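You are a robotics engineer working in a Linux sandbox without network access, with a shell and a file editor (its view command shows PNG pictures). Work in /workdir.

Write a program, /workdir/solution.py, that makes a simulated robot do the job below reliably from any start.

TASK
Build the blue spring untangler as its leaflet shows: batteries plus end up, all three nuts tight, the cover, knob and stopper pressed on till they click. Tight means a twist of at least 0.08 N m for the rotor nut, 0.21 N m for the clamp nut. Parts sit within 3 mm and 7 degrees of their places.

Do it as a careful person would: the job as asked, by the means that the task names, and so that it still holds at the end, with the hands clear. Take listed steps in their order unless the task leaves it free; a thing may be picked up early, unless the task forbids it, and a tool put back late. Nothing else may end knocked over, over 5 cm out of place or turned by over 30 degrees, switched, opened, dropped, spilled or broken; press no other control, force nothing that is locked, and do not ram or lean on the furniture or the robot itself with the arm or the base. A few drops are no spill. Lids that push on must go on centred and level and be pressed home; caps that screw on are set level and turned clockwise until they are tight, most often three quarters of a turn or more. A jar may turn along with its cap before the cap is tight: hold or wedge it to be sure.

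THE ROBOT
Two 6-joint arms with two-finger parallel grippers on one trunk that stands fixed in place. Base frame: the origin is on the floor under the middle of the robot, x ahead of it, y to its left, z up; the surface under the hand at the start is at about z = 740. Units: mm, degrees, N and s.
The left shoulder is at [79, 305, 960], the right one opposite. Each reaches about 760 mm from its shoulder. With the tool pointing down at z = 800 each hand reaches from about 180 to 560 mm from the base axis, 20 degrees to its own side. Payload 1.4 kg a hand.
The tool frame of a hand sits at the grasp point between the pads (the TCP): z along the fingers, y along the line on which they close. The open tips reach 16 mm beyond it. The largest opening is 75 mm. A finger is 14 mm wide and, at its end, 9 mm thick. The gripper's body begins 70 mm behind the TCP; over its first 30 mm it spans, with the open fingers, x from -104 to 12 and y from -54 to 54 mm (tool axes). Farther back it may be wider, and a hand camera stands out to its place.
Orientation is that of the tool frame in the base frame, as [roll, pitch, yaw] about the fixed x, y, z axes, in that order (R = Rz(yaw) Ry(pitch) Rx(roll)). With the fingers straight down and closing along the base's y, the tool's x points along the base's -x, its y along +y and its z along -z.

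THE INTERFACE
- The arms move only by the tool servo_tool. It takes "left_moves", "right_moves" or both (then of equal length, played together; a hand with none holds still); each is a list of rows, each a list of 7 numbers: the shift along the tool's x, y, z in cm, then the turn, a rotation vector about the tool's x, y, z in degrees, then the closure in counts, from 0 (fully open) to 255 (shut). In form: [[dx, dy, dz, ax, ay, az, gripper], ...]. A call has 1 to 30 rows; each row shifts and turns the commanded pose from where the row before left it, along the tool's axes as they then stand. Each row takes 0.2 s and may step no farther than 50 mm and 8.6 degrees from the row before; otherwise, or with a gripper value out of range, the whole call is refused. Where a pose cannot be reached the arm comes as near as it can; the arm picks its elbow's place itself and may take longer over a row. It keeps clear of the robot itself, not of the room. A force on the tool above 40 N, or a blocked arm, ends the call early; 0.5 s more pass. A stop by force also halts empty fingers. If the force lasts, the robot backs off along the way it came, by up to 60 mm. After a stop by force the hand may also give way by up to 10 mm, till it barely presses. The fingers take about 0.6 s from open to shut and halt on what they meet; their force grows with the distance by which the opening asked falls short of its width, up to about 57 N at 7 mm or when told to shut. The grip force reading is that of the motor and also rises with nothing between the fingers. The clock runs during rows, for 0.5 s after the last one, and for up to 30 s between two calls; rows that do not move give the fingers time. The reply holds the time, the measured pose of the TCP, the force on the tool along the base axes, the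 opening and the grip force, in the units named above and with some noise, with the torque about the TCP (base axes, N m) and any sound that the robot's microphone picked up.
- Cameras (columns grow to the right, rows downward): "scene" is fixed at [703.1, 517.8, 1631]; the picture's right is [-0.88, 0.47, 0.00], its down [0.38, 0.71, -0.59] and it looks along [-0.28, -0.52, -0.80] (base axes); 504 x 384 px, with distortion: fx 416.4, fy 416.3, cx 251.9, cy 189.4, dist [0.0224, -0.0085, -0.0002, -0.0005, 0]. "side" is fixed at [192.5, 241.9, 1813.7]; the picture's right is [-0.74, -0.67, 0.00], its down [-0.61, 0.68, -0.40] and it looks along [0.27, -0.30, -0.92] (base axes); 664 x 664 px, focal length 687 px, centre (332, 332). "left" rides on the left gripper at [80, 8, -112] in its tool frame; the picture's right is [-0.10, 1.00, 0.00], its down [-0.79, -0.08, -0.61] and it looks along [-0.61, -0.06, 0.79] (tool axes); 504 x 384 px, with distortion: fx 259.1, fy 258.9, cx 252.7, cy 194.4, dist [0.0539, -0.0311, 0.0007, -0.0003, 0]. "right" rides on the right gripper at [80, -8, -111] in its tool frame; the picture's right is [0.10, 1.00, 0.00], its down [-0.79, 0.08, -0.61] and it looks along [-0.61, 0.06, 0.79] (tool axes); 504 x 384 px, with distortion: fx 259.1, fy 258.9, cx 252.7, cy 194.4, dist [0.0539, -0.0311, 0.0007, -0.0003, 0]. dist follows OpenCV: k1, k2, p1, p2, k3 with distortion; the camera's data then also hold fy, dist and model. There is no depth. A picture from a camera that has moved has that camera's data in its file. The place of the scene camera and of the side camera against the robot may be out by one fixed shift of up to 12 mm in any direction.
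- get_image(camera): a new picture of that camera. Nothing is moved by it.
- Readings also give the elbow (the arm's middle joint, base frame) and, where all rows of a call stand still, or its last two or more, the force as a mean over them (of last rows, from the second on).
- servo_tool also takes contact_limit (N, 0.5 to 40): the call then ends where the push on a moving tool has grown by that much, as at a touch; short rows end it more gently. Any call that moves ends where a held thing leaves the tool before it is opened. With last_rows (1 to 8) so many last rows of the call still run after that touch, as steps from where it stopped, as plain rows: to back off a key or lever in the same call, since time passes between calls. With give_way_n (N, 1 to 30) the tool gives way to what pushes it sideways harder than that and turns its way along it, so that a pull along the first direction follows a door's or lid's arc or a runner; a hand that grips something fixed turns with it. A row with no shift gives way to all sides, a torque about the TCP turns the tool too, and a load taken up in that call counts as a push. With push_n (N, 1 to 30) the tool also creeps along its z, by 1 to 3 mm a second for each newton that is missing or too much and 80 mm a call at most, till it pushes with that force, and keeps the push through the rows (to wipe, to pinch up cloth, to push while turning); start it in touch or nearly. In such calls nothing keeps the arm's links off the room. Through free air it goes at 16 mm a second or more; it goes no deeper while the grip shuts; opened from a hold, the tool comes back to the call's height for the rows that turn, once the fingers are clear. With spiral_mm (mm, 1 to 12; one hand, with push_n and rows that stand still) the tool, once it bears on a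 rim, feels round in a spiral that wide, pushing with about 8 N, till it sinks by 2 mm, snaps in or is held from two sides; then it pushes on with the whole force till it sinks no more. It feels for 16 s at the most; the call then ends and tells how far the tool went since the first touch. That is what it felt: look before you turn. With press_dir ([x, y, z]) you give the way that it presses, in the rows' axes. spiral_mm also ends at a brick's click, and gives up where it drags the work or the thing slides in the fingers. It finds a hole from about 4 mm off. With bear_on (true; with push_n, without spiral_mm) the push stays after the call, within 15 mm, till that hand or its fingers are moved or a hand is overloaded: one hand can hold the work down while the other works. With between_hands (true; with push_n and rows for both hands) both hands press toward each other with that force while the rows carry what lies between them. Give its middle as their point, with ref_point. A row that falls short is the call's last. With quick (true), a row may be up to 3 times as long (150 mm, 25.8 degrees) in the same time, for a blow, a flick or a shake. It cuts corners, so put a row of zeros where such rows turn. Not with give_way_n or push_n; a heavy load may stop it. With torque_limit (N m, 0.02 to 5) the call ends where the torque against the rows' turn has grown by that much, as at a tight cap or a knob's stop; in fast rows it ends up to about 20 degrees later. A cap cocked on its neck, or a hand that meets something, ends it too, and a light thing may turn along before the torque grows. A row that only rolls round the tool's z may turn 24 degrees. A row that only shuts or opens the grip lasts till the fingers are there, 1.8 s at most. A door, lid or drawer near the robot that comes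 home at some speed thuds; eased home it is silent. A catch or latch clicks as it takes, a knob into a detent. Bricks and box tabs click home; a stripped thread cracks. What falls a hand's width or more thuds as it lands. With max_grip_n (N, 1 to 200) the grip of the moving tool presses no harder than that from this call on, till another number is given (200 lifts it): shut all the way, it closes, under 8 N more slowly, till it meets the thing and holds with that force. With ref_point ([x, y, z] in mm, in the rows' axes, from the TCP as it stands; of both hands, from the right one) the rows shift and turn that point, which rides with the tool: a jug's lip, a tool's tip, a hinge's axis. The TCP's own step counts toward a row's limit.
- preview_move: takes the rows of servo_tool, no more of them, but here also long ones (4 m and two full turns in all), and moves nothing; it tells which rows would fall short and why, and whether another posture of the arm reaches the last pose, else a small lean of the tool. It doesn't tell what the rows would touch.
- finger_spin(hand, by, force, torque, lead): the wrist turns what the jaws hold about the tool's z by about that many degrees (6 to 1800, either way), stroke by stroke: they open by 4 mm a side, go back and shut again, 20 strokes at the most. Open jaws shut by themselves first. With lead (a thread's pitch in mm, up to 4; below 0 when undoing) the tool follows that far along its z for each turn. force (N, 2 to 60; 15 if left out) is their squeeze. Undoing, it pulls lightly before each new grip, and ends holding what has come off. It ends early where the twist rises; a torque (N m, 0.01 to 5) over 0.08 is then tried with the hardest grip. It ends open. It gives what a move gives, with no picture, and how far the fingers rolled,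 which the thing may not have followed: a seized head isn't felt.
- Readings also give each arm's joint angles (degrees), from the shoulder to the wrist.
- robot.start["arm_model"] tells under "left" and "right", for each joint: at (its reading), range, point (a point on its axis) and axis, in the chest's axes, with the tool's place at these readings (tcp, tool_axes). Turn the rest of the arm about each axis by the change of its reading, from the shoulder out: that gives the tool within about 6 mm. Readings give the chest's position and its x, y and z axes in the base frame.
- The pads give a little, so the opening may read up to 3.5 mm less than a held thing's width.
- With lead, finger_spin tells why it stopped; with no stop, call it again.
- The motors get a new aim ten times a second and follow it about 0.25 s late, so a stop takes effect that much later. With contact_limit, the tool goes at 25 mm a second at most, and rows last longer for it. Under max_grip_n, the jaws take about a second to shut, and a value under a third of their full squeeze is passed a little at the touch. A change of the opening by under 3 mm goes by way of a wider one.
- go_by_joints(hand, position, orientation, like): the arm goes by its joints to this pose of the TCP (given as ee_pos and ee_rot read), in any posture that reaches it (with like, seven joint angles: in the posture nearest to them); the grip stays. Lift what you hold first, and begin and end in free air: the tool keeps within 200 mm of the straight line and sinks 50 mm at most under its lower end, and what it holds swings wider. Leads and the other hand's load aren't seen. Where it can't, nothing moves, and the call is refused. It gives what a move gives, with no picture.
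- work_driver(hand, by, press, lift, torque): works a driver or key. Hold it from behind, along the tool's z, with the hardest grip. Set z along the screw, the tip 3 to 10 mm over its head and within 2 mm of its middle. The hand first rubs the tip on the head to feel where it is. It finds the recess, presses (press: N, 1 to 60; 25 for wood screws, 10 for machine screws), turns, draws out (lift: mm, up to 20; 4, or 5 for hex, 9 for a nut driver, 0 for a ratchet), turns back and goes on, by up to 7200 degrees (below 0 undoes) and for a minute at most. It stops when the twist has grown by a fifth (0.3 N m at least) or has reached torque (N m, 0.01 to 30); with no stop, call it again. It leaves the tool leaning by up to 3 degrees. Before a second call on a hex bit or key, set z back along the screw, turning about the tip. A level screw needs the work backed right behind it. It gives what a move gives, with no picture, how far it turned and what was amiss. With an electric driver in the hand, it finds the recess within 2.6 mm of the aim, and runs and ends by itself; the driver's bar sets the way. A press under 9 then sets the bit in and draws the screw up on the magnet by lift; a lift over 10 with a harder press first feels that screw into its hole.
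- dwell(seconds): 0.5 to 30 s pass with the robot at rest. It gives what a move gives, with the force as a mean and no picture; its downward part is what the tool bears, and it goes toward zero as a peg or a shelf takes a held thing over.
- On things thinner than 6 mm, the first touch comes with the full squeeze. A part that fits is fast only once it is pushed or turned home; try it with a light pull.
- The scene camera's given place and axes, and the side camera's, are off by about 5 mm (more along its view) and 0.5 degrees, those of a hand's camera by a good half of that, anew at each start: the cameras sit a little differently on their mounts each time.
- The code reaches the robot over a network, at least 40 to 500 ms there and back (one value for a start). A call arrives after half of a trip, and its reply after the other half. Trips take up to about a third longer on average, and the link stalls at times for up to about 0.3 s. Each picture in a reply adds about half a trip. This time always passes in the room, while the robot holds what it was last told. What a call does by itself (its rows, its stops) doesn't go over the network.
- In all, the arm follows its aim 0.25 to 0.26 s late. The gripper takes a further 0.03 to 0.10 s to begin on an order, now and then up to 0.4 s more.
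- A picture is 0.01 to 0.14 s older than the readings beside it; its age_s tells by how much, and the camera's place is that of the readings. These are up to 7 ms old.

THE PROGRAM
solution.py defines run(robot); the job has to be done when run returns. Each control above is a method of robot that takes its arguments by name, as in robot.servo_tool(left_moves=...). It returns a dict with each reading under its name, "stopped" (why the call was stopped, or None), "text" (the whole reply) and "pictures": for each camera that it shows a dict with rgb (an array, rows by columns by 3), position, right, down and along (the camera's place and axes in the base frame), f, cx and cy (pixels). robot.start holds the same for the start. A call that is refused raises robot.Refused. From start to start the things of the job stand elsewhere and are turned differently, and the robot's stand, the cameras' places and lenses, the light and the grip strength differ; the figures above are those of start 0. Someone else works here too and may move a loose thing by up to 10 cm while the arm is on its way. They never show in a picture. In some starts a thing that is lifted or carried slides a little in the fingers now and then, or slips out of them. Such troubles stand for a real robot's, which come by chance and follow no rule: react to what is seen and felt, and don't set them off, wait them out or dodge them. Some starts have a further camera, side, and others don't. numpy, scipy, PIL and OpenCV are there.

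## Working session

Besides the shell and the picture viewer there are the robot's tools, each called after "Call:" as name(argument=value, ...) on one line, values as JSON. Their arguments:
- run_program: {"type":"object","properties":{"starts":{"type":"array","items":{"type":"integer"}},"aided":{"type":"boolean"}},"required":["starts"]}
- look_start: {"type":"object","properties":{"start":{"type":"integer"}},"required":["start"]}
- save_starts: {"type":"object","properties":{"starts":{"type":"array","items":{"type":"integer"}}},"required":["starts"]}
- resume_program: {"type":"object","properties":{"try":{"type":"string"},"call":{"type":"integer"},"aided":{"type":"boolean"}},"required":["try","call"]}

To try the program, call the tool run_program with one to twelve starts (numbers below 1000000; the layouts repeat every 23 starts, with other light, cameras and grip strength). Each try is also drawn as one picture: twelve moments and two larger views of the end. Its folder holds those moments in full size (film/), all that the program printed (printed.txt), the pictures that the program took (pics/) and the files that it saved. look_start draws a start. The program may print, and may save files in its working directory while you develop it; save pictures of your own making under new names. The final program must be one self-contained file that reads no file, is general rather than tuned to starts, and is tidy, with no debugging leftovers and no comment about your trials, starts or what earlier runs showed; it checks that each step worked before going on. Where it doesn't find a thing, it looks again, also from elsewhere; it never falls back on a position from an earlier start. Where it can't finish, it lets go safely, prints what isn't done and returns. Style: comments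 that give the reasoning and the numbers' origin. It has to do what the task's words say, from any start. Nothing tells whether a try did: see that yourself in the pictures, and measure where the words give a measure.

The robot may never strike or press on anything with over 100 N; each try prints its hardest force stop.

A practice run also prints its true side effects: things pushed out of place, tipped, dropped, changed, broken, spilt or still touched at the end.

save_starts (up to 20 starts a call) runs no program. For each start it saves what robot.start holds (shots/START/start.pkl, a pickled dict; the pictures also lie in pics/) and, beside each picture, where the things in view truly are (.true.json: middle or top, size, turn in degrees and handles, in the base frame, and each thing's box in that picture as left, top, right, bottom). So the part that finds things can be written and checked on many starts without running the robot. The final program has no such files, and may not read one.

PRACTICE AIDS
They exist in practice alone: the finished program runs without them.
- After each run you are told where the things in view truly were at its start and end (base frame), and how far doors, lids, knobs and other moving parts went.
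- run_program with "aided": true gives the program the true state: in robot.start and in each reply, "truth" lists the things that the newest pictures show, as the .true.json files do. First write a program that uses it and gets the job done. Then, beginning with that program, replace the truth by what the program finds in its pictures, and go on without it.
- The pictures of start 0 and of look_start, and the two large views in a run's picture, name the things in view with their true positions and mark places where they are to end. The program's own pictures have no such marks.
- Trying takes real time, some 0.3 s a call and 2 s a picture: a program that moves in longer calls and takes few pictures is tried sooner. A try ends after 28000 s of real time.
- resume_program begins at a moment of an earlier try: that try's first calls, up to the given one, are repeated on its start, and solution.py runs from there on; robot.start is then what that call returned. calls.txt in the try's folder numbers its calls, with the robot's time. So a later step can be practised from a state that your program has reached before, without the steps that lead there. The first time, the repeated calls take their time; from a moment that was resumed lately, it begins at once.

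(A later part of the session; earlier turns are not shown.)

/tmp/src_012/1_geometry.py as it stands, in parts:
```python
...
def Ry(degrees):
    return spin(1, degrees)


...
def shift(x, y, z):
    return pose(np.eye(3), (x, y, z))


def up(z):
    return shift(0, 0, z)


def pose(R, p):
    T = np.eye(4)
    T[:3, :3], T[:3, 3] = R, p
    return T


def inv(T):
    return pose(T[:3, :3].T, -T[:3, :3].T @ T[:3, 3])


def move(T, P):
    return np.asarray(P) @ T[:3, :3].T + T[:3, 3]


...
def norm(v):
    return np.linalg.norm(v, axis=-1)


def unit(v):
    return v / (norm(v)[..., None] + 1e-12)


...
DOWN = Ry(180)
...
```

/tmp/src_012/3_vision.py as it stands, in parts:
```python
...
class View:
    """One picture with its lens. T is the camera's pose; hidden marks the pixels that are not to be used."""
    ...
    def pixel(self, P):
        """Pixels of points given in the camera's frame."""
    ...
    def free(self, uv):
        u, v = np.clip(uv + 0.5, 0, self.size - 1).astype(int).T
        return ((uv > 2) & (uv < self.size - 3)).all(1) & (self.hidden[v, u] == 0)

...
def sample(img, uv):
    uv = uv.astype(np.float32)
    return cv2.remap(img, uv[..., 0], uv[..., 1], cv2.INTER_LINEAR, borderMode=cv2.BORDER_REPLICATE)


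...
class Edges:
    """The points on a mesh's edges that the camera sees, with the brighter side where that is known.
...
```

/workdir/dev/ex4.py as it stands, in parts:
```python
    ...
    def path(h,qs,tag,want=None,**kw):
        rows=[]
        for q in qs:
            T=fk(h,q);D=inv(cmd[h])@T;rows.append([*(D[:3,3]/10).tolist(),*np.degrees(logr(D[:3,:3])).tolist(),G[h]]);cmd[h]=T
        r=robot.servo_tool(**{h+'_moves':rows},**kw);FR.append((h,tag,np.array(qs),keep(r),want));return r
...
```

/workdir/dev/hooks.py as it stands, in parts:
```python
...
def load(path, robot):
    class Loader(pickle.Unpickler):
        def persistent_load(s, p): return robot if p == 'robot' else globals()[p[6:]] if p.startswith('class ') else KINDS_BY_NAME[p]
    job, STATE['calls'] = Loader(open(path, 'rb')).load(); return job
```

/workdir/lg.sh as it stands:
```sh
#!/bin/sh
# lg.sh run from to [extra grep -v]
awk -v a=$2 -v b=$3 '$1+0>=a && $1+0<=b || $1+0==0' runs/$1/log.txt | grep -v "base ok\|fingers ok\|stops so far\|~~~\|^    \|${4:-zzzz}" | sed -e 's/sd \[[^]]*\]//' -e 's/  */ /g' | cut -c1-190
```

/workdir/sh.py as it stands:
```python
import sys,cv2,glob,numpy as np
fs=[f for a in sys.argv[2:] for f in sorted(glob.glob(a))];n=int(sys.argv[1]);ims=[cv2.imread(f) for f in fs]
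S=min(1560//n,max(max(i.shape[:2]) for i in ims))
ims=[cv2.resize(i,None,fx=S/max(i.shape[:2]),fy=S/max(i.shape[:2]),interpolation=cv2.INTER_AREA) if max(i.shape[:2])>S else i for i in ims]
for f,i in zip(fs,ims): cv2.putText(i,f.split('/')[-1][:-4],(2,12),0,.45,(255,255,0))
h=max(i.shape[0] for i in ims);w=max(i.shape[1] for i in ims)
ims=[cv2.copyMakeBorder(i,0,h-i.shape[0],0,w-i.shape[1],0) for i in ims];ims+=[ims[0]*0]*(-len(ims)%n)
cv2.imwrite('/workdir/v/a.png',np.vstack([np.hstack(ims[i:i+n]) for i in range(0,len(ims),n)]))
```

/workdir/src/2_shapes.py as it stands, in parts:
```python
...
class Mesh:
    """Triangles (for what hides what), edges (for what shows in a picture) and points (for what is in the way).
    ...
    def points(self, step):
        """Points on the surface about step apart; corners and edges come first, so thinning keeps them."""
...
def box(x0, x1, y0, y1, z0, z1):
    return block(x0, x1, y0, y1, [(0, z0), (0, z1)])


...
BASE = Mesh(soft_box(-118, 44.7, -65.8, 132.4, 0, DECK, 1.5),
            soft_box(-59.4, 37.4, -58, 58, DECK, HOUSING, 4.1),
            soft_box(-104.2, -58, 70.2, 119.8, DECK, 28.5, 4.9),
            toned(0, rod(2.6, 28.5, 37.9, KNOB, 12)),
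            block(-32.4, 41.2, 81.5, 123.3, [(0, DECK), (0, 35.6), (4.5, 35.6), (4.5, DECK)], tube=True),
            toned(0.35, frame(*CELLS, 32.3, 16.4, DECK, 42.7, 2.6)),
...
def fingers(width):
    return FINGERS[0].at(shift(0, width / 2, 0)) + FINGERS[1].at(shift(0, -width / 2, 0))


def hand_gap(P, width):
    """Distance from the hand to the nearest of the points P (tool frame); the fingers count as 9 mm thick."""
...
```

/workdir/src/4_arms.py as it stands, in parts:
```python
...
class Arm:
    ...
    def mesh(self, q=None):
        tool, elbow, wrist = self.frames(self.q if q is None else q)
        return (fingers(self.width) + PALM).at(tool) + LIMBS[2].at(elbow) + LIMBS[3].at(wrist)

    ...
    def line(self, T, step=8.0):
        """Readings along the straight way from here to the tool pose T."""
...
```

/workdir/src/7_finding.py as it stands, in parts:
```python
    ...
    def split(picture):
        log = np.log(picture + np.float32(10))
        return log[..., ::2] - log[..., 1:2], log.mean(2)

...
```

```bash
cd /workdir && ./lg.sh 014_start52 32 80 "settle\|prove\|park"; ./lg.sh 014_start50 32 112 "settle\|prove\|park\|travel"
```

```text
 0 0s survey
 0 0s calibrate left 
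 32 118s STEP 9 cup cpu 51
 32 118s do cup
 32 118s inspect cup
 33 125s travel left [-10.1 18.2 129.5 6. 11.9 -36.7] miss 2.7
 35 132s travel left [-8.7 36.3 98.1 48.2 40.6 79.8] miss 3.6
 36 132s plan cup cup cup left cost 1 -88/20>-1/20 open 62/62 tcp [ 1. -0. 32.] final True cpu 59
 36 132s take cup 
 38 145s travel left [ 7.3 26.5 106.6 45.6 -19.3 -93. ] miss 1.4
 39 145s l part ok sh 0.69 pr 0.64 n 339 d 202 dx [-2.7 0.1 0.5 -0. -0.1 -0.6] -> [-111.3 274. 0.2] lean 0.0 yaw 92.8 | err [ 0.1 -0.5 -0.5] true tilt 0 yaw 93
 41 148s l part ok sh 0.85 pr 0.79 n 317 d 174 dx [ 0.4 0.4 0.2 0. 0.2 -0. ] -> [-111.3 274.2 0.3] lean 0.1 yaw 92.7 | err [ 0. -0.3 -0.4] true tilt 0 yaw 93
 43 152s l part ok sh 0.82 pr 0.75 n 337 d 160 dx [ 0.5 0.3 0.1 0. 0.1 -0. ] -> [-111.4 274.2 0.4] lean 0.2 yaw 92.7 | err [-0. -0.2 -0.3] true tilt 0 yaw 93
 44 153s grip 0.0 30.0 w 45.2 force 26.6
 46 157s l part ok sh 0.82 pr 0.76 n 309 d 160 dx [-2.2 0.1 0.8 -0.1 0.4 0. ] -> [-113.7 274.4 44.2] lean 0.5 yaw 92.5 | err [-0.2 0.1 -0.6] true tilt 0 yaw 93
 46 157s insert cup 
 47 164s travel left [-34.7 34.9 84.2 41.7 11.3 34.3] miss 1.2
 47 164s watch 
 47 164s align 3.0
 49 164s l part ok sh 0.69 pr 0.61 n 314 d 160 dx [ 0.4 -0.1 -0.6 -0.2 -0.8 0.1] -> [-91.2 0.8 92. ] lean 1.5 yaw -180.0 | err [ 0.7 -0.8 0.3] true tilt 1 yaw -180
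 51 175s align 1.5
 53 175s l part ok sh 0.75 pr 0.60 n 312 d 159 dx [ 0.3 -0.2 0.4 -0.1 0.3 0.1] -> [-88.5 1.5 20.7] lean 0.3 yaw -179.8 | err [ 0.8 -0.1 -0.1] true tilt 1 yaw -180
 53 175s l part ok sh 0.76 pr 0.60 n 313 d 159 dx [ 0.4 -0.2 0.7 -0.1 0.6 0.2] -> [-88.9 1.6 21.4] lean 0.9 yaw -179.7 | err [0.2 0. 0.7] true tilt 1 yaw -180
 57 181s l part ok sh 0.73 pr 0.59 n 315 d 159 dx [ 0. -0.2 -0. -0.2 -0. 0.2] -> [-90.9 -0.2 22. ] lean 0.2 yaw -179.7 | err [-0.4 -0.7 0.3] true tilt 1 yaw -180
 57 181s l part ok sh 0.73 pr 0.60 n 314 d 159 dx [-0. -0.2 -0.1 -0.1 -0.1 0.3] -> [-90.8 -0. 22. ] lean 0.3 yaw -179.4 | err [-0.4 -0.6 0.2] true tilt 1 yaw -180
 58 186s bear [-87.2 -2.1 19.5] lean 0.6 yaw 179.8 w 45.2 F [-3.7, 1.9, 3.6]
 60 198s bear [-89.6 -2.7 18.8] lean 0.5 yaw 179.7 w 45.2 F [-3.8, 1.6, 3.9]
 61 201s align 1.5
 63 201s l part ok sh 0.76 pr 0.63 n 313 d 159 dx [-0.1 -0.1 -0.1 -0.1 -0.1 0. ] -> [-90.2 -0.4 19.9] lean 0.2 yaw -180.0 | err [0.3 0.1 0.1] true tilt 1 yaw 179
 64 205s bear [-90.5 -0. 18.9] lean 0.2 yaw 179.9 w 45.2 F [-0.1, -0.1, 3.5]
 66 218s bear [-88.6 -3.2 19. ] lean 0.4 yaw 179.9 w 45.2 F [-2.9, 0.1, 5.8]
 67 220s align 1.5
 69 220s l part ok sh 0.77 pr 0.63 n 314 d 159 dx [-0. -0. -0. 0. -0. 0.] -> [-90.1 -0. 20.5] lean 0.2 yaw 179.9 | err [ 0.3 -0.6 0.7] true tilt 1 yaw 179
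 70 225s bear [-89.8 -1. 19.1] lean 0.3 yaw -179.9 w 45.2 F [0.3, -0.2, 3.9]
 72 237s bear [-89.9 -2.4 19.1] lean 0.3 yaw 180.0 w 45.2 F [-2.2, -0.8, 1.7]
 74 242s align 1.5
 76 242s l part ok sh 0.78 pr 0.64 n 313 d 159 dx [ 0. -0. -0. 0. -0. 0.] -> [-90.9 1. 20.1] lean 0.4 yaw -180.0 | err [-0.4 -0.5 0.4] true tilt 0 yaw 179
 77 246s bear [-89.5 0.3 19. ] lean 0.3 yaw -180.0 w 45.2 F [-1.2, 1.3, 4.2]
 79 259s bear [-89.6 -2.8 19. ] lean 0.4 yaw -180.0 w 45.2 F [0.4, -1.5, 3.8]
 79 259s SETBACK the cup does not go in
 79 259s recover
 File "solution.py", line 2101, in build
 File "solution.py", line 2272, in do2
 File "solution.py", line 2157, in g
 File "solution.py", line 2094, in do
 File "solution.py", line 2079, in persist
 File "solution.py", line 2275, in recover2
<run_path>.Hopeless: too many

 0 0s survey
 0 0s calibrate left 
 32 114s STEP 9 cup cpu 47
 32 114s do cup
 32 114s inspect cup
 36 127s plan cup cup cup left cost 1 14/20>14/20 open 58/58 tcp [ 0. 1. 17.] final False cpu 57
 36 127s shift_aside cup 
 36 127s take cup 
 38 137s l part ok sh 0.67 pr 0.63 n 288 d 168 dx [-2.8 0.5 -2.7 -1.5 0. -0.2] -> [ 33.1 370.8 37.2] lean 178.9 yaw -74.3 | err [-0.8 4.2 -0.1] true tilt 0 yaw -74
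 40 141s l part ok sh 0.69 pr 0.64 n 329 d 140 dx [ 0.2 -0.5 -0.4 -0.7 -0.2 0.1] -> [ 33.4 370.8 37.2] lean 178.6 yaw -74.3 | err [-0.6 4.2 -0. ] true tilt 0 yaw -74
 44 150s l part BAD sh 0.59 pr 0.55 n 274 d 130 dx [-1.4 0.5 -0.4 -0.2 -0.2 -0.1] -> [ 33.4 370.8 37.2] lean 178.6 yaw -74.3 | err [-0.6 4.2 -0. ] true tilt 0 yaw -74
 44 150s SETBACK the cup is not where it was
 44 150s recover
 49 161s search 
 51 165s inspect cup
 55 177s plan cup cup cup left cost 3 14/35>9/35 open 58/58 tcp [ 0. 4. 32.] final False cpu 68
 55 177s shift_aside cup 
 55 177s take cup 
 57 188s l part ok sh 0.79 pr 0.70 n 306 d 189 dx [ 1.6 -1.5 1.8 -0.8 -0.2 0. ] -> [ 32.8 371.5 0.5] lean 0.6 yaw 105.5 | err [-0.9 4.9 -0.2] true tilt 0 yaw -74
 59 192s l part ok sh 0.70 pr 0.64 n 299 d 165 dx [ 0.1 -0.2 0.3 0.2 -0.2 -0.1] -> [ 33. 371.6 0.6] lean 0.5 yaw 105.5 | err [-0.7 5. -0.2] true tilt 0 yaw -74
 62 198s l part ok sh 0.74 pr 0.68 n 297 d 157 dx [-0.4 -0. 0.1 0.4 -0.1 -0. ] -> [ 33.1 371.5 0.6] lean 0.4 yaw 105.5 | err [-0.6 4.9 -0.2] true tilt 0 yaw -74
 63 200s grip 0.0 30.0 w 41.3 force 26.3
 65 203s l part ok sh 0.71 pr 0.67 n 279 d 156 dx [-0.3 -0.2 0.5 0.6 -0.2 -0.5] -> [ 30.9 372.3 44.4] lean 0.8 yaw 105.0 | err [-0.4 4.8 0.6] true tilt 1 yaw -75
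 65 203s set_down 58.0
 67 208s l part ok sh 0.67 pr 0.62 n 282 d 158 dx [-0.1 -0. -2.6 -0.2 -0.1 -0.3] -> [-111.4 337.5 43. ] lean 0.4 yaw 99.6 | err [-0.1 1.1 1.2] true tilt 1 yaw -80
 69 214s bear [-111.1 339.8 1.4] lean 0.2 yaw 100.1 w 41.3 F [0.7, -0.3, 1.4]
 69 214s let_go 58.0
 71 216s grip 58.0 w 58.3 force 0.0
 72 220s inspect cup
 76 231s plan cup cup cup left cost 1 10/10>25/10 open 58/58 tcp [-0. -1. 17.] final False cpu 83
 76 231s shift_aside cup 
 76 231s take cup 
 78 246s l part ok sh 0.71 pr 0.67 n 257 d 185 dx [-0.9 -0.4 -1.5 -0.8 -0. 0.3] -> [-113. 341.7 37. ] lean 179.4 yaw -79.1 | err [-1.8 3.1 -0.3] true tilt 0 yaw -79
 80 251s l part ok sh 0.67 pr 0.63 n 327 d 139 dx [ 0. -0.7 -0.4 -0.8 -0.1 0.1] -> [-112.7 341.7 37. ] lean 179.0 yaw -79.2 | err [-1.6 3.1 -0.2] true tilt 0 yaw -79
 82 254s l base BAD sh 0.75 pr 0.60 n 16 d 409 dx [ 0. 0.4 -0.8 0. 0.1 0. ] 
 82 254s l part BAD sh 0.62 pr 0.58 n 358 d 127 dx [-0.1 -0.2 0.1 -0.4 -0.2 0.1] -> [-112.7 341.7 37. ] lean 179.0 yaw -79.2 | err [-1.6 3.1 -0.2] true tilt 0 yaw -79
 82 254s SETBACK the cup is not where it was
 82 254s recover
 87 263s search 
 89 267s inspect cup
 93 280s plan cup cup cup left cost 1 99/20>-1/20 open 62/62 tcp [-1. 0. 32.] final True cpu 95
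 93 280s take cup 
 96 293s l part ok sh 0.84 pr 0.74 n 346 d 201 dx [ 2.2 2.8 1.2 0. -2.1 0.8] -> [-115.3 341.3 0.3] lean 1.5 yaw 101.2 | err [-3.8 2.3 -0.4] true tilt 0 yaw -79
 98 297s l part ok sh 0.83 pr 0.71 n 315 d 175 dx [ 0.7 0.1 -0.3 0.1 -0.1 -0.1] -> [-115.4 341.5 0.3] lean 1.6 yaw 101.1 | err [-3.9 2.5 -0.5] true tilt 0 yaw -79
 101 303s l part ok sh 0.76 pr 0.63 n 320 d 161 dx [-0.7 0.1 -0.6 -0. 0.1 -0.2] -> [-115.4 341.4 0.2] lean 1.5 yaw 101.0 | err [-3.9 2.4 -0.6] true tilt 0 yaw -79
 105 313s grip 0.0 30.0 w 45.5 force 26.6
 107 317s l part ok sh 0.74 pr 0.63 n 305 d 160 dx [ 2.4 0.1 0.4 -0. -1.3 -0.3] -> [-118. 342.2 45.9] lean 2.9 yaw 100.8 | err [-3.4 0.8 2.1] true tilt 0 yaw -79
 107 317s insert cup 
 109 327s watch 
 109 327s align 3.0
 111 327s l part BAD sh 0.63 pr 0.57 n 303 d 161 dx [ 0.2 0. -0.6 0.2 1.4 -0.1] -> [-90.6 1.4 92.8] lean 0.5 yaw -0.3 | err [-2.1 0.7 3.1] true tilt 3 yaw -180
 111 327s l part BAD sh 0.58 pr 0.52 n 303 d 162 dx [ 0.6 0. -1.7 0.2 2.5 0. ] -> [-90.6 1.4 92.8] lean 0.5 yaw -0.3 | err [-2.1 0.7 3.1] true tilt 3 yaw -180
 111 327s SETBACK the cup is not to be made out in the hand
 111 327s recover
 File "solution.py", line 2101, in build
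 File "solution.py", line 2272, in do2
 File "solution.py", line 2157, in g
 File "solution.py", line 2094, in do
 File "solution.py", line 2079, in persist
 File "solution.py", line 2275, in recover2
<run_path>.Hopeless: too many
```

```bash
cd /workdir && python3 sh.py 5 'runs/014_start52/fits/00[4-7]*_part.jpg' 'runs/014_start50/fits/004*_part.jpg'
```

```text
(no output)
```

View /workdir/v/a.png

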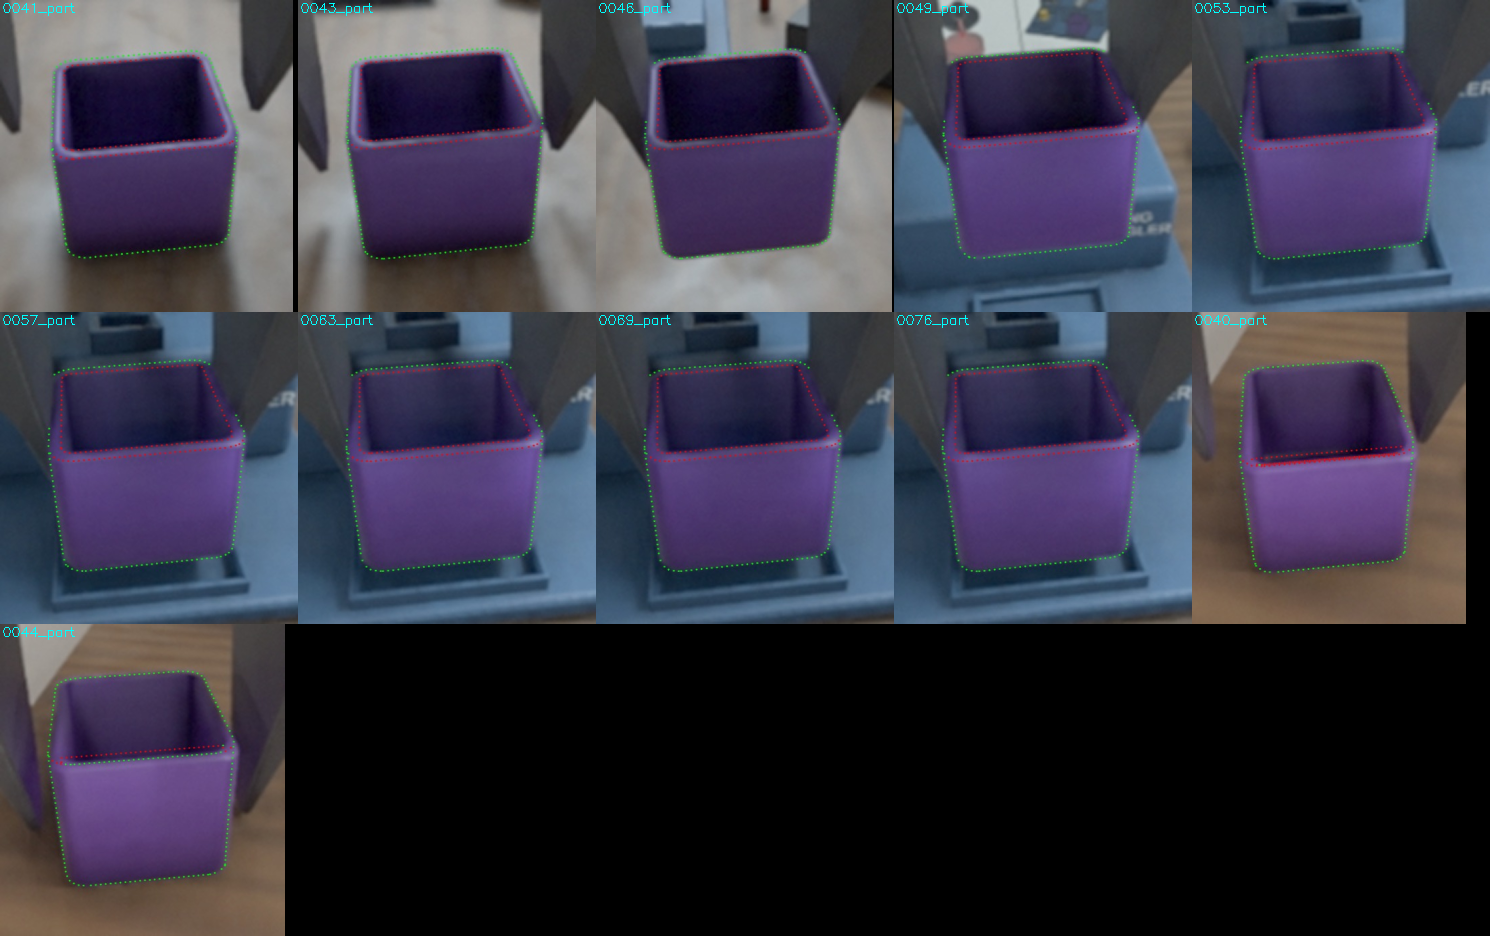

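```bash
cd /workdir && for s in 49 52 55 56; do echo == $s; grep "plan cup\|bear\|SETBACK\|seated" runs/014_start$s/log.txt | awk '$1<260' | cut -c1-150 | awk '/plan/||/SETB/||/seated/{print;n=0} /bear/{n++; if(n<4)print}' | head -32; done
```

```text
== 49
  35   139s  plan cup cup cup left cost 1 1/20>-3/20 open 62/62 tcp [-1.  0. 32.] final True cpu 61
  54   192s   bear    [-90.8   0.3  12.9] lean 0.2 yaw 0.2 w 45.1 F [1.6, -0.9, 2.1]
  56   205s   bear    [-91.2   0.6  13.1] lean 0.2 yaw -0.0 w 45.1 F [-2.4, 2.5, -0.6]
  60   213s   bear    [-88.7  -0.6  18.9] lean 0.1 yaw 0.1 w 45.1 F [-1.8, 0.8, 4.4]
  80   286s   SETBACK the cup does not go in
  89   306s     bear   [-230.8   60.9    2.1] lean 0.5 yaw -44.9 w 45.1 F [1.2, -1.0, 1.4]
 102   355s  plan cup cup cup left cost 1 -47/20>-2/20 open 62/62 tcp [ 1. -0. 32.] final True cpu 88
 122   403s   bear    [-89.4   0.3  19.2] lean 0.3 yaw -179.9 w 45.2 F [-0.7, 0.9, 4.0]
 124   416s   bear    [-90.8   1.   12.6] lean 0.3 yaw -179.9 w 45.2 F [3.5, -2.8, 2.9]
 129   426s   bear    [-88.1  -0.8  19.4] lean 0.2 yaw 179.9 w 45.2 F [-1.2, 0.6, 3.7]
 146   490s   SETBACK the cup does not go in
 155   509s     bear   [-229.2   62.     1.8] lean 0.6 yaw 135.3 w 45.2 F [-0.7, 0.5, 0.1]
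 167   550s  plan cup cup cup left cost 1 -47/20>-3/20 open 62/62 tcp [-1.  0. 32.] final True cpu 111
 187   602s   bear    [-88.7  -2.3  17.9] lean 0.4 yaw -0.1 w 45.0 F [1.0, -1.2, 2.7]
 189   614s   bear    [-90.6  -1.9  16.2] lean 0.6 yaw 0.2 w 45.0 F [-0.3, -0.4, 2.0]
 194   625s   bear    [-91.9  -0.2  11.6] lean 0.2 yaw -0.0 w 45.0 F [-3.4, 2.7, 0.8]
 199   638s  seated cup  left
 209   671s   SETBACK the drum is not where it was
 253   790s   bear    [-7.8 -4.5 63.6] lean 2.0 yaw -0.2 w 53.0 F [-5.4, -1.6, -0.3]
 254   792s   bear   [-2.3 -0.7 56.3] lean 0.2 yaw -0.1 w 53.0 F [1.6, 0.4, 0.6]
 257   799s  seated drum  right
== 52
  36   132s  plan cup cup cup left cost 1 -88/20>-1/20 open 62/62 tcp [ 1. -0. 32.] final True cpu 59
  58   186s   bear    [-87.2  -2.1  19.5] lean 0.6 yaw 179.8 w 45.2 F [-3.7, 1.9, 3.6]
  60   198s   bear    [-89.6  -2.7  18.8] lean 0.5 yaw 179.7 w 45.2 F [-3.8, 1.6, 3.9]
  64   205s   bear    [-90.5  -0.   18.9] lean 0.2 yaw 179.9 w 45.2 F [-0.1, -0.1, 3.5]
  79   259s   SETBACK the cup does not go in
  89   283s     bear   [-85.4 315.5   3. ] lean 0.4 yaw -165.0 w 45.2 F [1.4, 0.3, -0.4]
  98   307s  plan cup cup cup left cost 1 12/20>-1/20 open 62/62 tcp [ 1. -0. 32.] final True cpu 84
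 121   363s   bear    [-89.4  -0.2  18.1] lean 0.3 yaw 180.0 w 44.9 F [-2.9, 1.5, 4.2]
 123   376s   bear    [-90.2  -1.1  18.1] lean 0.4 yaw -180.0 w 44.9 F [-1.9, 0.0, 2.9]
 130   390s   bear    [-88.2  -0.7  18.5] lean 0.8 yaw 180.0 w 44.9 F [-1.3, 1.2, 3.1]
 146   446s   SETBACK the cup does not go in
 155   467s     bear   [-90.1 316.4   2.5] lean 0.3 yaw -164.9 w 44.9 F [-0.1, -0.9, 0.0]
 164   488s  plan cup cup cup left cost 1 13/20>-2/20 open 62/62 tcp [-1.  0. 32.] final True cpu 104
 182   532s   bear    [-87.5  -0.7  19.4] lean 0.4 yaw 0.0 w 45.1 F [0.7, -1.5, 3.9]
 184   544s   bear    [-89.5  -2.3  18.9] lean 0.6 yaw -0.2 w 45.1 F [-3.2, 2.1, 1.3]
 188   551s   bear    [-88.4  -0.7  19.6] lean 0.2 yaw 0.1 w 45.1 F [0.9, -0.5, 2.5]
 208   613s   SETBACK the cup does not go in
 217   634s     bear   [-99.8 341.8   2.2] lean 0.4 yaw 15.1 w 45.1 F [0.4, 0.4, 3.4]
 226   655s  plan cup cup cup left cost 1 13/20>-2/20 open 62/62 tcp [ 1. -0. 32.] final True cpu 127
 247   704s   bear    [-88.3  -0.7  17.8] lean 0.7 yaw -179.7 w 45.0 F [1.0, -0.9, 2.5]
 249   716s   bear    [-91.5   0.3  11.5] lean 0.6 yaw -179.8 w 45.0 F [1.6, -1.3, 1.7]
 250   718s   bear   [-91.2   1.2  11. ] lean 0.2 yaw -179.9 w 45.0 F [-2.3, 2.4, 1.3]
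 253   724s  seated cup  left
 255   724s   SETBACK the cup is not to be seen in its place
== 55
  34   122s  plan cup cup cup left cost 1 -25/20>0/20 open 62/62 tcp [-1.  0. 32.] final True cpu 59
  53   171s   bear    [-88.4   0.2  18.2] lean 0.3 yaw 0.0 w 45.4 F [-3.4, -0.3, 4.1]
  55   184s   bear    [-90.4  -2.3  15.9] lean 0.5 yaw -0.1 w 45.4 F [0.9, -1.3, 0.8]
  62   194s   bear    [-86.9  -1.4  18.9] lean 0.8 yaw -0.1 w 45.4 F [0.9, 0.4, 3.9]
  76   246s   SETBACK the cup does not go in
  85   265s     bear   [-229.9  -70.4    2.5] lean 0.2 yaw -44.8 w 45.4 F [0.7, -0.7, 1.3]
  95   302s  plan cup cup cup left cost 1 -45/20>0/20 open 62/62 tcp [ 1. -0. 32.] final True cpu 87
 111   343s   bear    [-90.2   1.6  19.4] lean 0.4 yaw -179.9 w 45.0 F [-2.2, 2.3, 2.7]
 113   355s   bear    [-88.9  -2.3  19.4] lean 0.6 yaw 179.9 w 45.0 F [-3.1, 0.2, 5.5]
 120   365s   bear    [-91.1   0.4  18.9] lean 0.3 yaw -179.9 w 45.0 F [-1.6, 0.4, 3.8]
 135   419s   SETBACK the cup does not go in
 145   439s     bear   [-229.5  -70.4    2.7] lean 0.2 yaw 135.1 w 45.0 F [1.6, -0.9, -0.3]
 155   473s  plan cup cup cup left cost 1 -45/20>-0/20 open 62/62 tcp [ 1. -0. 32.] final True cpu 108
 171   514s   bear    [-88.8  -0.   18.1] lean 0.2 yaw -179.7 w 45.0 F [-2.6, -0.3, 2.3]
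 173   527s   bear    [-91.   -0.9  17.3] lean 0.2 yaw 180.0 w 45.0 F [0.5, -1.0, 3.4]
 177   534s   bear    [-87.5  -0.7  18.2] lean 0.7 yaw -179.6 w 45.4 F [-0.7, -0.4, 3.1]
 194   588s   SETBACK the cup does not go in
 203   606s     bear   [-228.9  -73.5    2.7] lean 0.3 yaw 135.1 w 45.0 F [1.6, -1.9, 0.5]
 213   644s  plan cup cup cup left cost 1 -45/20>-0/20 open 62/62 tcp [ 1. -0. 32.] final True cpu 132
 230   686s   bear    [-90.    0.3  19.4] lean 0.3 yaw -180.0 w 45.0 F [-0.8, -0.4, 3.5]
 232   699s   bear    [-91.4  -2.9  18.6] lean 0.2 yaw 179.8 w 45.0 F [-3.5, 1.3, 3.7]
 240   711s   bear    [-89.8  -0.2  19.1] lean 0.4 yaw -179.9 w 45.0 F [-1.8, 0.6, 2.4]
 254   763s   SETBACK the cup does not go in
== 56
  30   128s  plan cup cup cup left cost 1 -5/10>-5/10 open 58/58 tcp [-0. -1. 17.] final False cpu 64
  44   172s    bear   [-27.4 364.5  37.2] lean 179.8 yaw -94.3 w 41.4 F [-0.8, 0.8, 0.9]
  51   193s  plan cup cup cup left cost 2 85/30>-0/30 open 62/62 tcp [ 3. -0. 32.] final True cpu 77
  61   222s   SETBACK the cup is not where it was
  76   265s  plan cup cup cup left cost 2 -95/30>-0/30 open 62/62 tcp [ 3. -0. 32.] final True cpu 93
  92   304s    SETBACK the cup is not to be made out in the hand
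 101   329s     bear   [-110.2  196.5    0.4] lean 0.5 yaw 150.2 w 45.1 F [0.7, -1.2, -0.5]
 111   370s  plan cup cup cup left cost 2 -29/30>-0/30 open 62/62 tcp [ 3. -0. 32.] final True cpu 123
 126   413s    SETBACK the cup is not to be made out in the hand
 135   436s     bear   [-110.6  196.4   -0.1] lean 0.4 yaw 150.1 w 45.0 F [0.7, -0.5, 0.5]
 145   474s  plan cup cup cup left cost 2 -30/30>-0/30 open 62/62 tcp [-3.  0. 32.] final True cpu 147
 172   545s   bear    [-91.5   0.9  11.2] lean 0.4 yaw -0.0 w 45.3 F [-0.7, 1.2, 0.3]
 173   547s   bear   [-91.9  -1.   10.5] lean 0.3 yaw -0.2 w 45.3 F [-0.2, -0.3, 2.2]
 176   554s  seated cup  left
 196   609s    bear   [-162.5 -368.4    0. ] lean 0.2 yaw -160.2 w 52.2 F [1.1, 0.1, 0.0]
 230   699s   bear    [-8.1 -3.  64.3] lean 2.0 yaw 0.1 w 51.8 F [-2.2, -0.5, -1.3]
 231   702s   bear   [-1.4 -0.9 56.4] lean 0.3 yaw -0.1 w 51.8 F [-4.1, -0.4, -0.7]
 234   708s  seated drum  right
```

```bash
cd /workdir && ls runs/014_start52/film runs/014_start55/film; ls runs/014_start52/pics | sed -n 20,50p; sed -n 55,66p runs/014_start52/calls.txt | cut -c1-200
```

```text
runs/014_start52/film:
00_0s.png
01_23s.png
02_59s.png
03_113s.png
04_152s.png
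05_198s.png
06_253s.png
07_307s.png
08_390s.png
09_501s.png
10_620s.png
11_724s.png

runs/014_start55/film:
00_0s.png
01_25s.png
02_77s.png
03_122s.png
04_159s.png
05_201s.png
06_253s.png
07_314s.png
08_399s.png
09_510s.png
10_618s.png
11_763s.png
024_right.png
026_right.json
026_right.png
029_right.json
029_right.png
032_right.json
032_right.png
035_right.json
035_right.png
040_left.json
040_left.png
043_left.json
043_left.png
045_left.json
045_left.png
048_left.json
048_left.png
051_left.json
051_left.png
055_left.json
055_left.png
057_left.json
057_left.png
060_left.json
060_left.png
063_left.json
063_left.png
066_right.json
066_right.png
067_left.json
067_left.png
55 180.7 s servo_tool
56 180.8 s get_image
57 181.1 s get_image
58 185.7 s servo_tool
59 192.3 s servo_tool
60 198.1 s servo_tool
61 200.6 s servo_tool
62 200.7 s get_image
63 201.0 s get_image
64 205.2 s servo_tool
65 211.9 s servo_tool
66 217.7 s servo_tool
```

```bash
cd /workdir && python3 -c "
import cv2,numpy as np
a=cv2.imread('runs/014_start52/film/05_198s.png');print(a.shape)
b=cv2.imread('runs/014_start52/film/08_390s.png')
c=cv2.imread('runs/014_start52/pics/063_left.png')[::-1,::-1]
c=cv2.resize(c,None,fx=1.6,fy=1.6)
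H=max(a.shape[0],c.shape[0]);P=lambda i:cv2.copyMakeBorder(i,0,H-i.shape[0],0,0,0)
cv2.imwrite('v/a.png',np.hstack([P(a),P(c)]))"
```

```text
(400, 640, 3)
```

View /workdir/v/a.png

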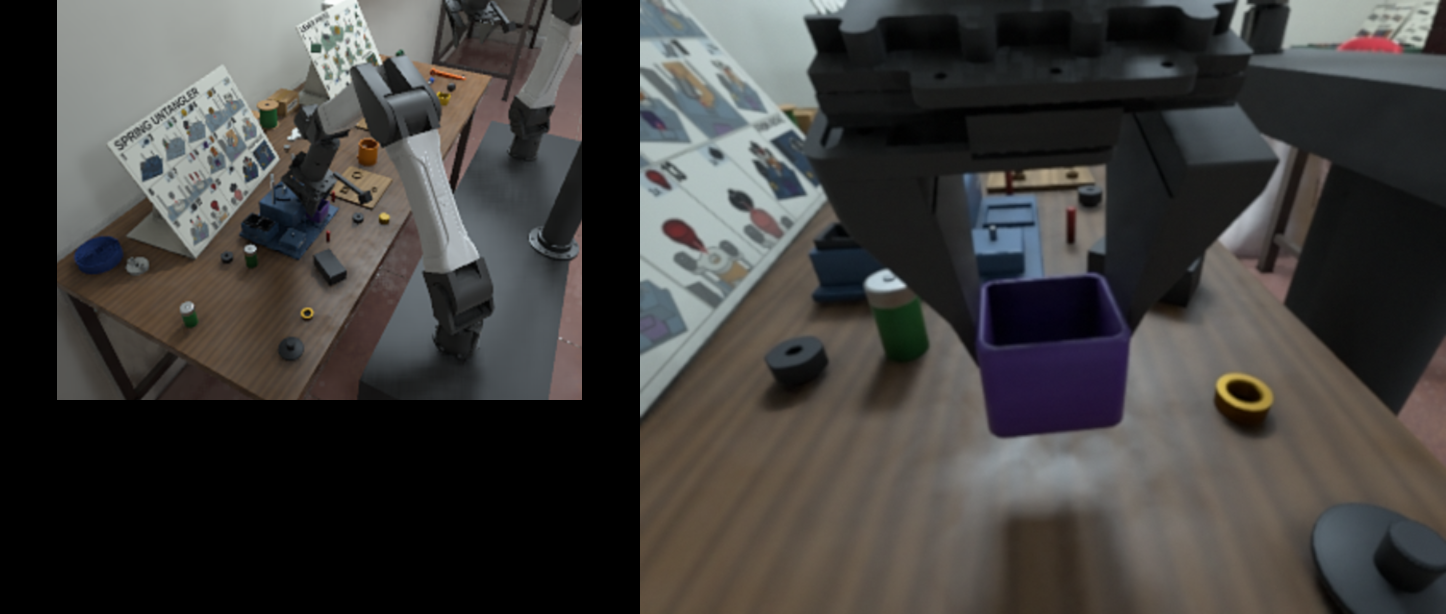

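```bash
cd /workdir && cat > g1.py <<'E'
exec(open('src/1_geometry.py').read()); exec(open('src/2_shapes.py').read())
np.set_printoptions(precision=1,suppress=True)
for tilt,tcp in ((20,(1,0,32)),(30,(3,0,32))):
  for z in (19,10):
    T=shift(-90,0,z)@shift(*tcp)@Ry(-tilt)@DOWN
    P=move(inv(T),[(-3.8,45,141.9),(-59.4,26,55.9),(-57.5,11,63.2),(-27,24,63.5),(-2.8,0,86.8)])
    print(tilt,z,P.tolist().__repr__()[:0],P, hand_gap(move(inv(T),BASE.points(2)),45))
E
python3 g1.py; sed -n 1,60p dev/shape.py | head -5; ls v | head -50
```

```text
20 19  [[-111.2   45.   -56.3]
 [ -29.5   26.     5.5]
 [ -33.8   11.    -0.7]
 [ -62.5   24.     9.5]
 [ -93.2    0.    -4.2]] 12.530172058259568
20 10  [[-114.2   45.   -64.7]
 [ -32.6   26.    -2.9]
 [ -36.9   11.    -9.1]
 [ -65.6   24.     1. ]
 [ -96.3    0.   -12.6]] 9.77319072287806
30 19  [[-117.5   45.   -37.1]
 [ -26.4   26.     9.6]
 [ -31.6   11.     4.2]
 [ -58.2   24.    19.2]
 [ -90.8    0.    11.1]] 12.106148721743878
30 10  [[-122.    45.   -44.9]
 [ -30.9   26.     1.8]
 [ -36.1   11.    -3.6]
 [ -62.7   24.    11.4]
 [ -95.3    0.     3.3]] 9.848377898551018
def shape_fit(make,p,items,free,sig=(1.5,1.2,1,.8,.7,.7),prior=2.,verbose=True,step=2.):
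    """items: dicts view,T,T0,prior,others.  Joint GN over shape params with poses eliminated."""
    p=dict(p);p0=dict(p)
    for s in sig:
        M=make(p);dV=np.stack([(make({**p,k:p[k]+.02}).V-M.V)/.02 for k in free],2);M=make(p)
a.png
b.png
```

```bash
cd /workdir && sed -n 1,40p d2.py; cat > lib.py <<'E'
import glob,json,pickle,sys
for f in sorted(glob.glob('/workdir/src/*.py')): exec(open(f).read())
np.set_printoptions(precision=1,suppress=True,linewidth=200)
def loads(path):
    out=[]
    with open(path,'rb') as f:
        while True:
            try: out.append(pickle.load(f))
            except EOFError: return out
def pictures(run):
    return sorted(glob.glob(f'/workdir/runs/{run}/pics/*.png'))
def picture(path):
    d=json.load(open(path[:-4]+'.json')); d['rgb']=cv2.imread(path)[...,::-1].copy(); return d
E
python3 - <<'E'
exec(open('/workdir/lib.py').read())
r='014_start56'
V=loads(f'runs/{r}/views.pkl'); P=pictures(r); print(len(P),P[:8],V[0][:5],V[-1][:5]); print(open(P[6][:-4]+'.json').read()[:600])
E
```

```text
import sys
src=open('d1.py').read().split("if __name__")[0];exec(src)
def true_pose(t):
    k=KN[t['name']];R=Rz(t['yaw']+(0 if k is CLAMP_NUT else 90))
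    if t['tilt']>10: return shift(*t['centre'][:2],740)@R@k.rests[1]
    return shift(*t['centre'][:2],t['foot_top_z'][0])@R
def crop(v,mesh,T,S=260):
    uv=v.pixel(move(T,mesh.V));c=(uv.min(0)+uv.max(0))/2;r=np.ptp(uv,axis=0).max()/2+8;k=S/2/r
    M=np.array([[-k,0,S/2+k*c[0]],[0,-k,S/2+k*c[1]]]);im=cv2.warpAffine((255*(v.rgb/255.)**.75).astype('uint8')[...,::-1].copy(),M,(S,S),flags=cv2.INTER_CUBIC);o=im.copy()
    e=Edges(v,mesh,T,None,1.5)
    for p,w in zip(v.pixel(move(T,e.P))@M[:,:2].T+M[:,2],e.sign): cv2.circle(o,tuple((p*16).astype(int)),12,(0,255,0) if w==0 else (0,0,255),-1,cv2.LINE_AA,4)
    return np.hstack([im,o])
def sheet(ims,n):
    ims=ims+[ims[0]*0]*(-len(ims)%n);cv2.imwrite('v/a.png',np.vstack([np.hstack(ims[i:i+n]) for i in range(0,len(ims),n)]))
if __name__=='__main__':
  ims=[]
  for name in sys.argv[1].split(','):
   for run in sys.argv[2:]:
    F,views,B=setup(run);s=int(run.split('start')[1]);t=[t for t in L[s%23][1] if t['name']==name][0];k=KN[name];T0=inv(true_base(B))@true_pose(t)
    for v in views:
        T=inv(v.place)@T0
        if norm(T[:3,3])>450 or T[2,3]<50 or v.free(v.pixel(move(T,k.mesh.V))).mean()<.9: continue
        fits=[Fit(v,k.mesh,T@Rz(y),spread(4,(.7,.7,8)),None,best_shift(v,k.mesh,T@Rz(y),8),step=2.) for y in (range(0,360,20) if k is DRUM else (0,180))]
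        print(run,name,round(norm(T[:3,3])),' '.join(f'{f.proof:.2f}/{f.count}' for f in fits));f=max(fits,key=lambda f:f.count*(f.proof-.45));ims.append(crop(v,k.mesh,f.T))
  sheet(ims[:15],3)
156 ['/workdir/runs/014_start56/pics/000_left.png', '/workdir/runs/014_start56/pics/000_right.png', '/workdir/runs/014_start56/pics/000_scene.png', '/workdir/runs/014_start56/pics/000_side.png', '/workdir/runs/014_start56/pics/004_left.png', '/workdir/runs/014_start56/pics/007_left.png', '/workdir/runs/014_start56/pics/009_left.png', '/workdir/runs/014_start56/pics/012_left.png'] (3, 1, 'left', 'base', True) (416, 152, 'right', 'part', True)
{"position": [548.8, 57.0, 1020.4], "right": [0.6084, -0.7019, 0.3705], "down": [-0.7081, -0.2692, 0.6528], "along": [-0.3584, -0.6595, -0.6608], "f": 259.1, "cx": 252.7, "cy": 194.4, "fy": 258.9, "dist": [0.0539, -0.0311, 0.0007, -0.0003, 0], "model": "radial", "age_s": 0.045}
```

```bash
cd /workdir && cat >> lib.py <<'E'
def records(run):
    """per picture: dict(view with .place, call, hand, focus, width, q)"""
    P=[p for p in pictures(run) if not p.split('/')[-1].startswith('000')]; out={}
    for call,pic,hand,name,good,place,focus,width,q in loads(f'/workdir/runs/{run}/views.pkl'):
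        out[pic]=dict(call=call,pic=pic,hand=hand,place=place,focus=focus,width=width,q=q,path=P[pic-1],good=good,name=name)
    return [out[k] for k in sorted(out)]
def viewof(r):
    v=View(picture(r['path'])); v.place=r['place']; v.T=up(740)@v.place; return v
def lens(run,hand):
    d=picture(f'/workdir/runs/{run}/pics/000_{hand}.png'); return None
def crop(v,mesh,T,S=260,pad=8,others=None,both=True):
    uv=v.pixel(move(T,mesh.V));c=(uv.min(0)+uv.max(0))/2;r=np.ptp(uv,axis=0).max()/2+pad;k=S/2/r
    M=np.array([[-k,0,S/2+k*c[0]],[0,-k,S/2+k*c[1]]]);im=cv2.warpAffine((255*(v.rgb/255.)**.65).astype('uint8')[...,::-1].copy(),M,(S,S),flags=cv2.INTER_CUBIC);o=im.copy()
    e=Edges(v,mesh,T,others,1.5)
    for p,w in zip(v.pixel(move(T,e.P))@M[:,:2].T+M[:,2],e.sign): cv2.circle(o,tuple((p*16).astype(int)),12,(0,255,0) if w==0 else (0,0,255),-1,cv2.LINE_AA,4)
    return np.hstack([im,o]) if both else o
def sheet(ims,n):
    ims=ims+[ims[0]*0]*(-len(ims)%n);cv2.imwrite('/workdir/v/a.png',np.vstack([np.hstack(ims[i:i+n]) for i in range(0,len(ims),n)]))
LENS={'left':pose(np.c_[[-.10,1,0],[-.79,-.08,-.61],[-.61,-.06,.79]],[80,8,-112]),'right':pose(np.c_[[.10,1,0],[-.79,.08,-.61],[-.61,.06,.79]],[80,-8,-111])}
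for h in LENS:
    u,_,w=np.linalg.svd(LENS[h][:3,:3]); LENS[h][:3,:3]=u@w
E
python3 - <<'E'
exec(open('/workdir/lib.py').read())
ims=[]
for run in ('014_start56','014_start57','014_start53','014_start49'):
    R=records(run)
    last=None
    for a,b in zip(R,R[1:]):
        if a['hand']!=b['hand'] and b['focus'] and b['focus'][2] and b['call']==a['call']+1:
            tool=b['place']@inv(LENS[b['hand']]); T=inv(a['place'])@tool; d=inv(T)[:3,3]-[-44,0,-50]
            if abs(unit(d)[1])>.6 and (last is None or norm(d-last)>60):
                v=viewof(a); m=fingers(b['width'])+Mesh(box(-104,12,-56,56,-100,-56))
                if v.free(v.pixel(move(T,m.V))).mean()>.85:
                    print(run,a['call'],d); last=d; ims.append(crop(v,m,T,380,20))
sheet(ims[:6],2)
E
```

```text
014_start56 159 [  54.9 -293.3   54. ]
014_start56 163 [  20.4 -292.8   -3. ]
014_start56 217 [ 71.1 283.5 106. ]
014_start56 222 [ 35.6 284.5  39.2]
014_start56 402 [ 41.2 281.  -24.8]
014_start57 48 [148.6 286.7 -66.8]
014_start57 58 [  97.8  288.4 -117. ]
014_start57 148 [ 60.9 313.5   3.1]
014_start57 151 [ 42.2 314.9 -71.8]
014_start53 44 [  61.  -288.5   32.7]
014_start53 50 [  21.1 -288.3  -18.8]
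014_start49 236 [ -2.  263.  127.4]
014_start49 251 [-31.6 266.1  71.5]
```

View /workdir/v/a.png

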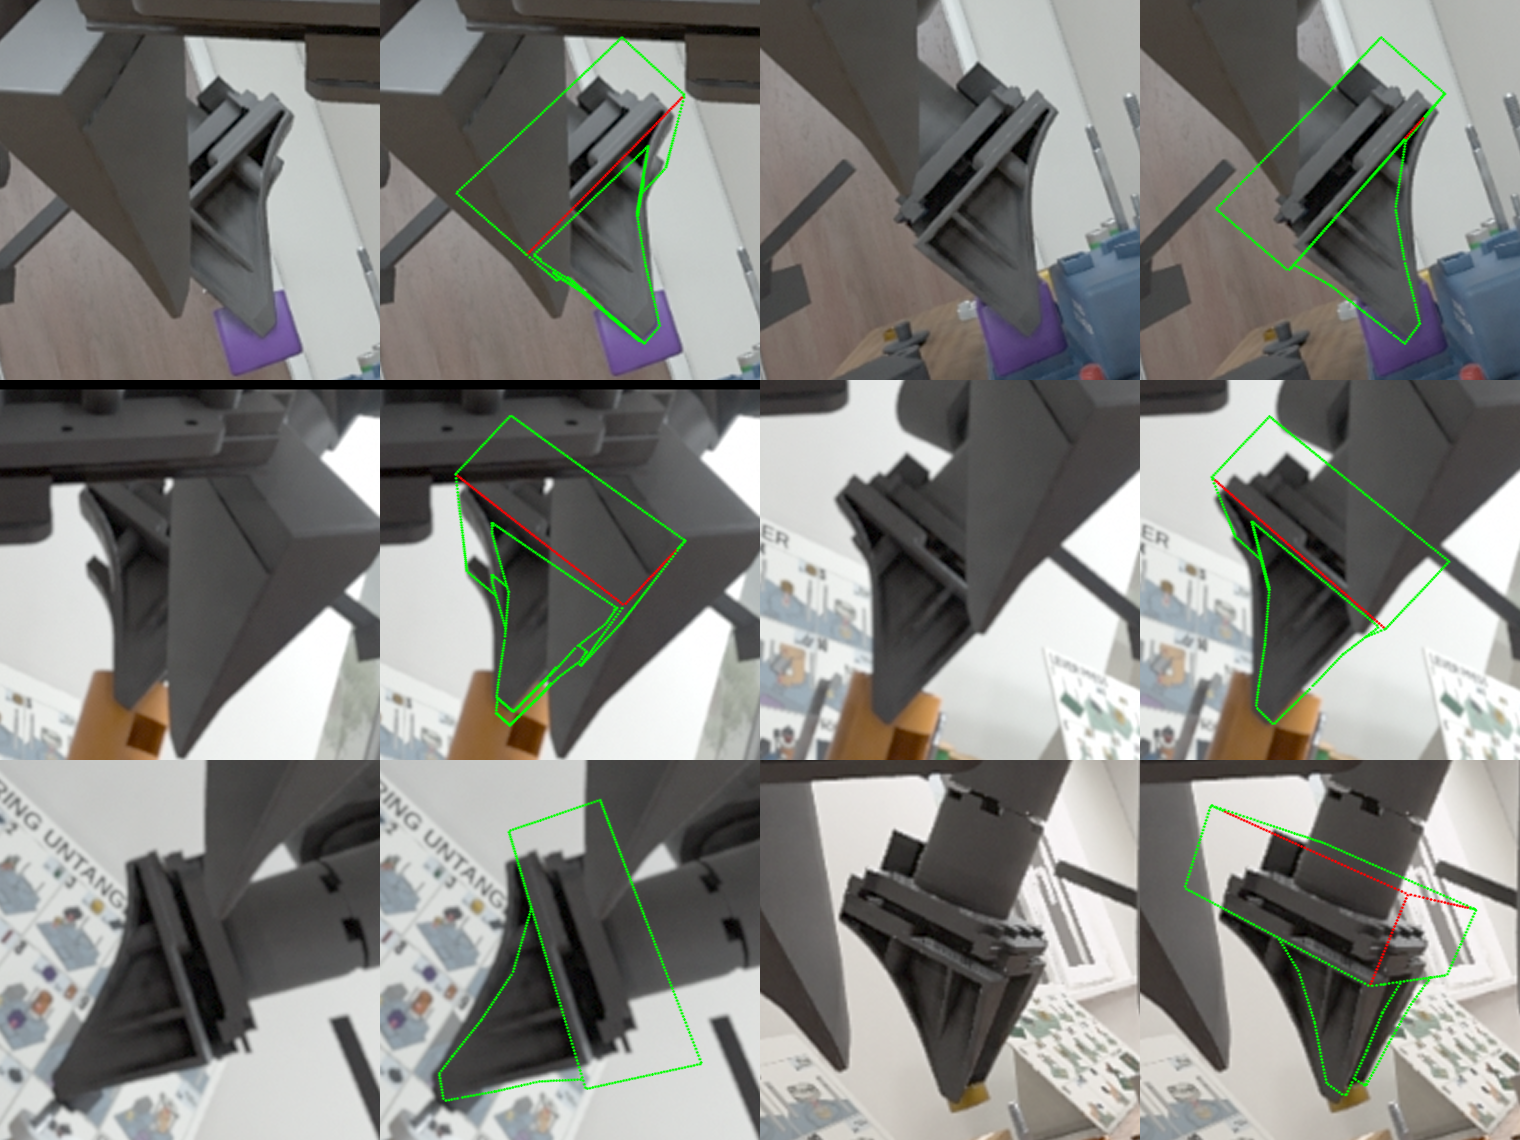

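```bash
cd /workdir && cat >> lib.py <<'E'
def state(path):
    class Loader(pickle.Unpickler):
        def persistent_load(s,p): return None if p=='robot' else globals()[p[6:]] if p.startswith('class ') else {k.name:k for k in globals().values() if isinstance(k,Kind)}[p]
    return Loader(open(path,'rb')).load()[0]
E
python3 - <<'E'
exec(open('/workdir/lib.py').read())
ims=[]
for run,calls in (('014_start56',(163,222,402)),('014_start57',(148,)),('014_start53',(50,)),('014_start49',(251,))):
    R=records(run); job=state(sorted(glob.glob(f'runs/{run}/state*'))[-1])
    for a,b in zip(R,R[1:]):
        if a['call'] in calls:
            arm=job.arms[b['hand']=='right']; L=arm.lens@job.belief.value[b['hand'],'mount']
            T=inv(a['place'])@b['place']@inv(L); s=np.sign(inv(T)[1,3]); v=viewof(a)
            x,z=np.meshgrid(np.arange(-135,35,1/3),np.arange(-110,30,1/3))
            y=s*(b['width']/2+np.clip(4-0.25*z,2,18))
            im=sample((255*(v.rgb/255.)**.6).astype('uint8')[...,::-1].copy(),v.pixel(move(T,np.dstack([x,y,z]))))
            for k in range(-120,30,20): cv2.line(im,((k+135)*3,0),((k+135)*3,420),(0,200,0),1); cv2.putText(im,str(k),((k+135)*3,10),0,.35,(0,0,255))
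            for k in range(-100,30,20): cv2.line(im,(0,(k+110)*3),(510,(k+110)*3),(0,200,0),1); cv2.putText(im,str(k),(0,(k+110)*3),0,.35,(0,0,255))
            cv2.circle(im,(int((135-111.2)*3),int((110-56.3)*3)),3,(0,0,255),-1)
            ims.append(im); print(run,a['call'],b['width'],inv(T)[:3,3])
sheet(ims,3)
E
```

```text
014_start56 163 45.3 [ -21.5 -290.9  -48.8]
014_start56 222 51.8 [ -8.1 281.2 -13.2]
014_start56 402 27.1 [ -1.8 277.8 -77.1]
014_start57 148 43.0 [ 18.7 315.8 -56.2]
014_start53 50 22.4 [ -27.4 -289.6  -60.7]
014_start49 251 53.0 [-77.6 269.1  18.4]
```

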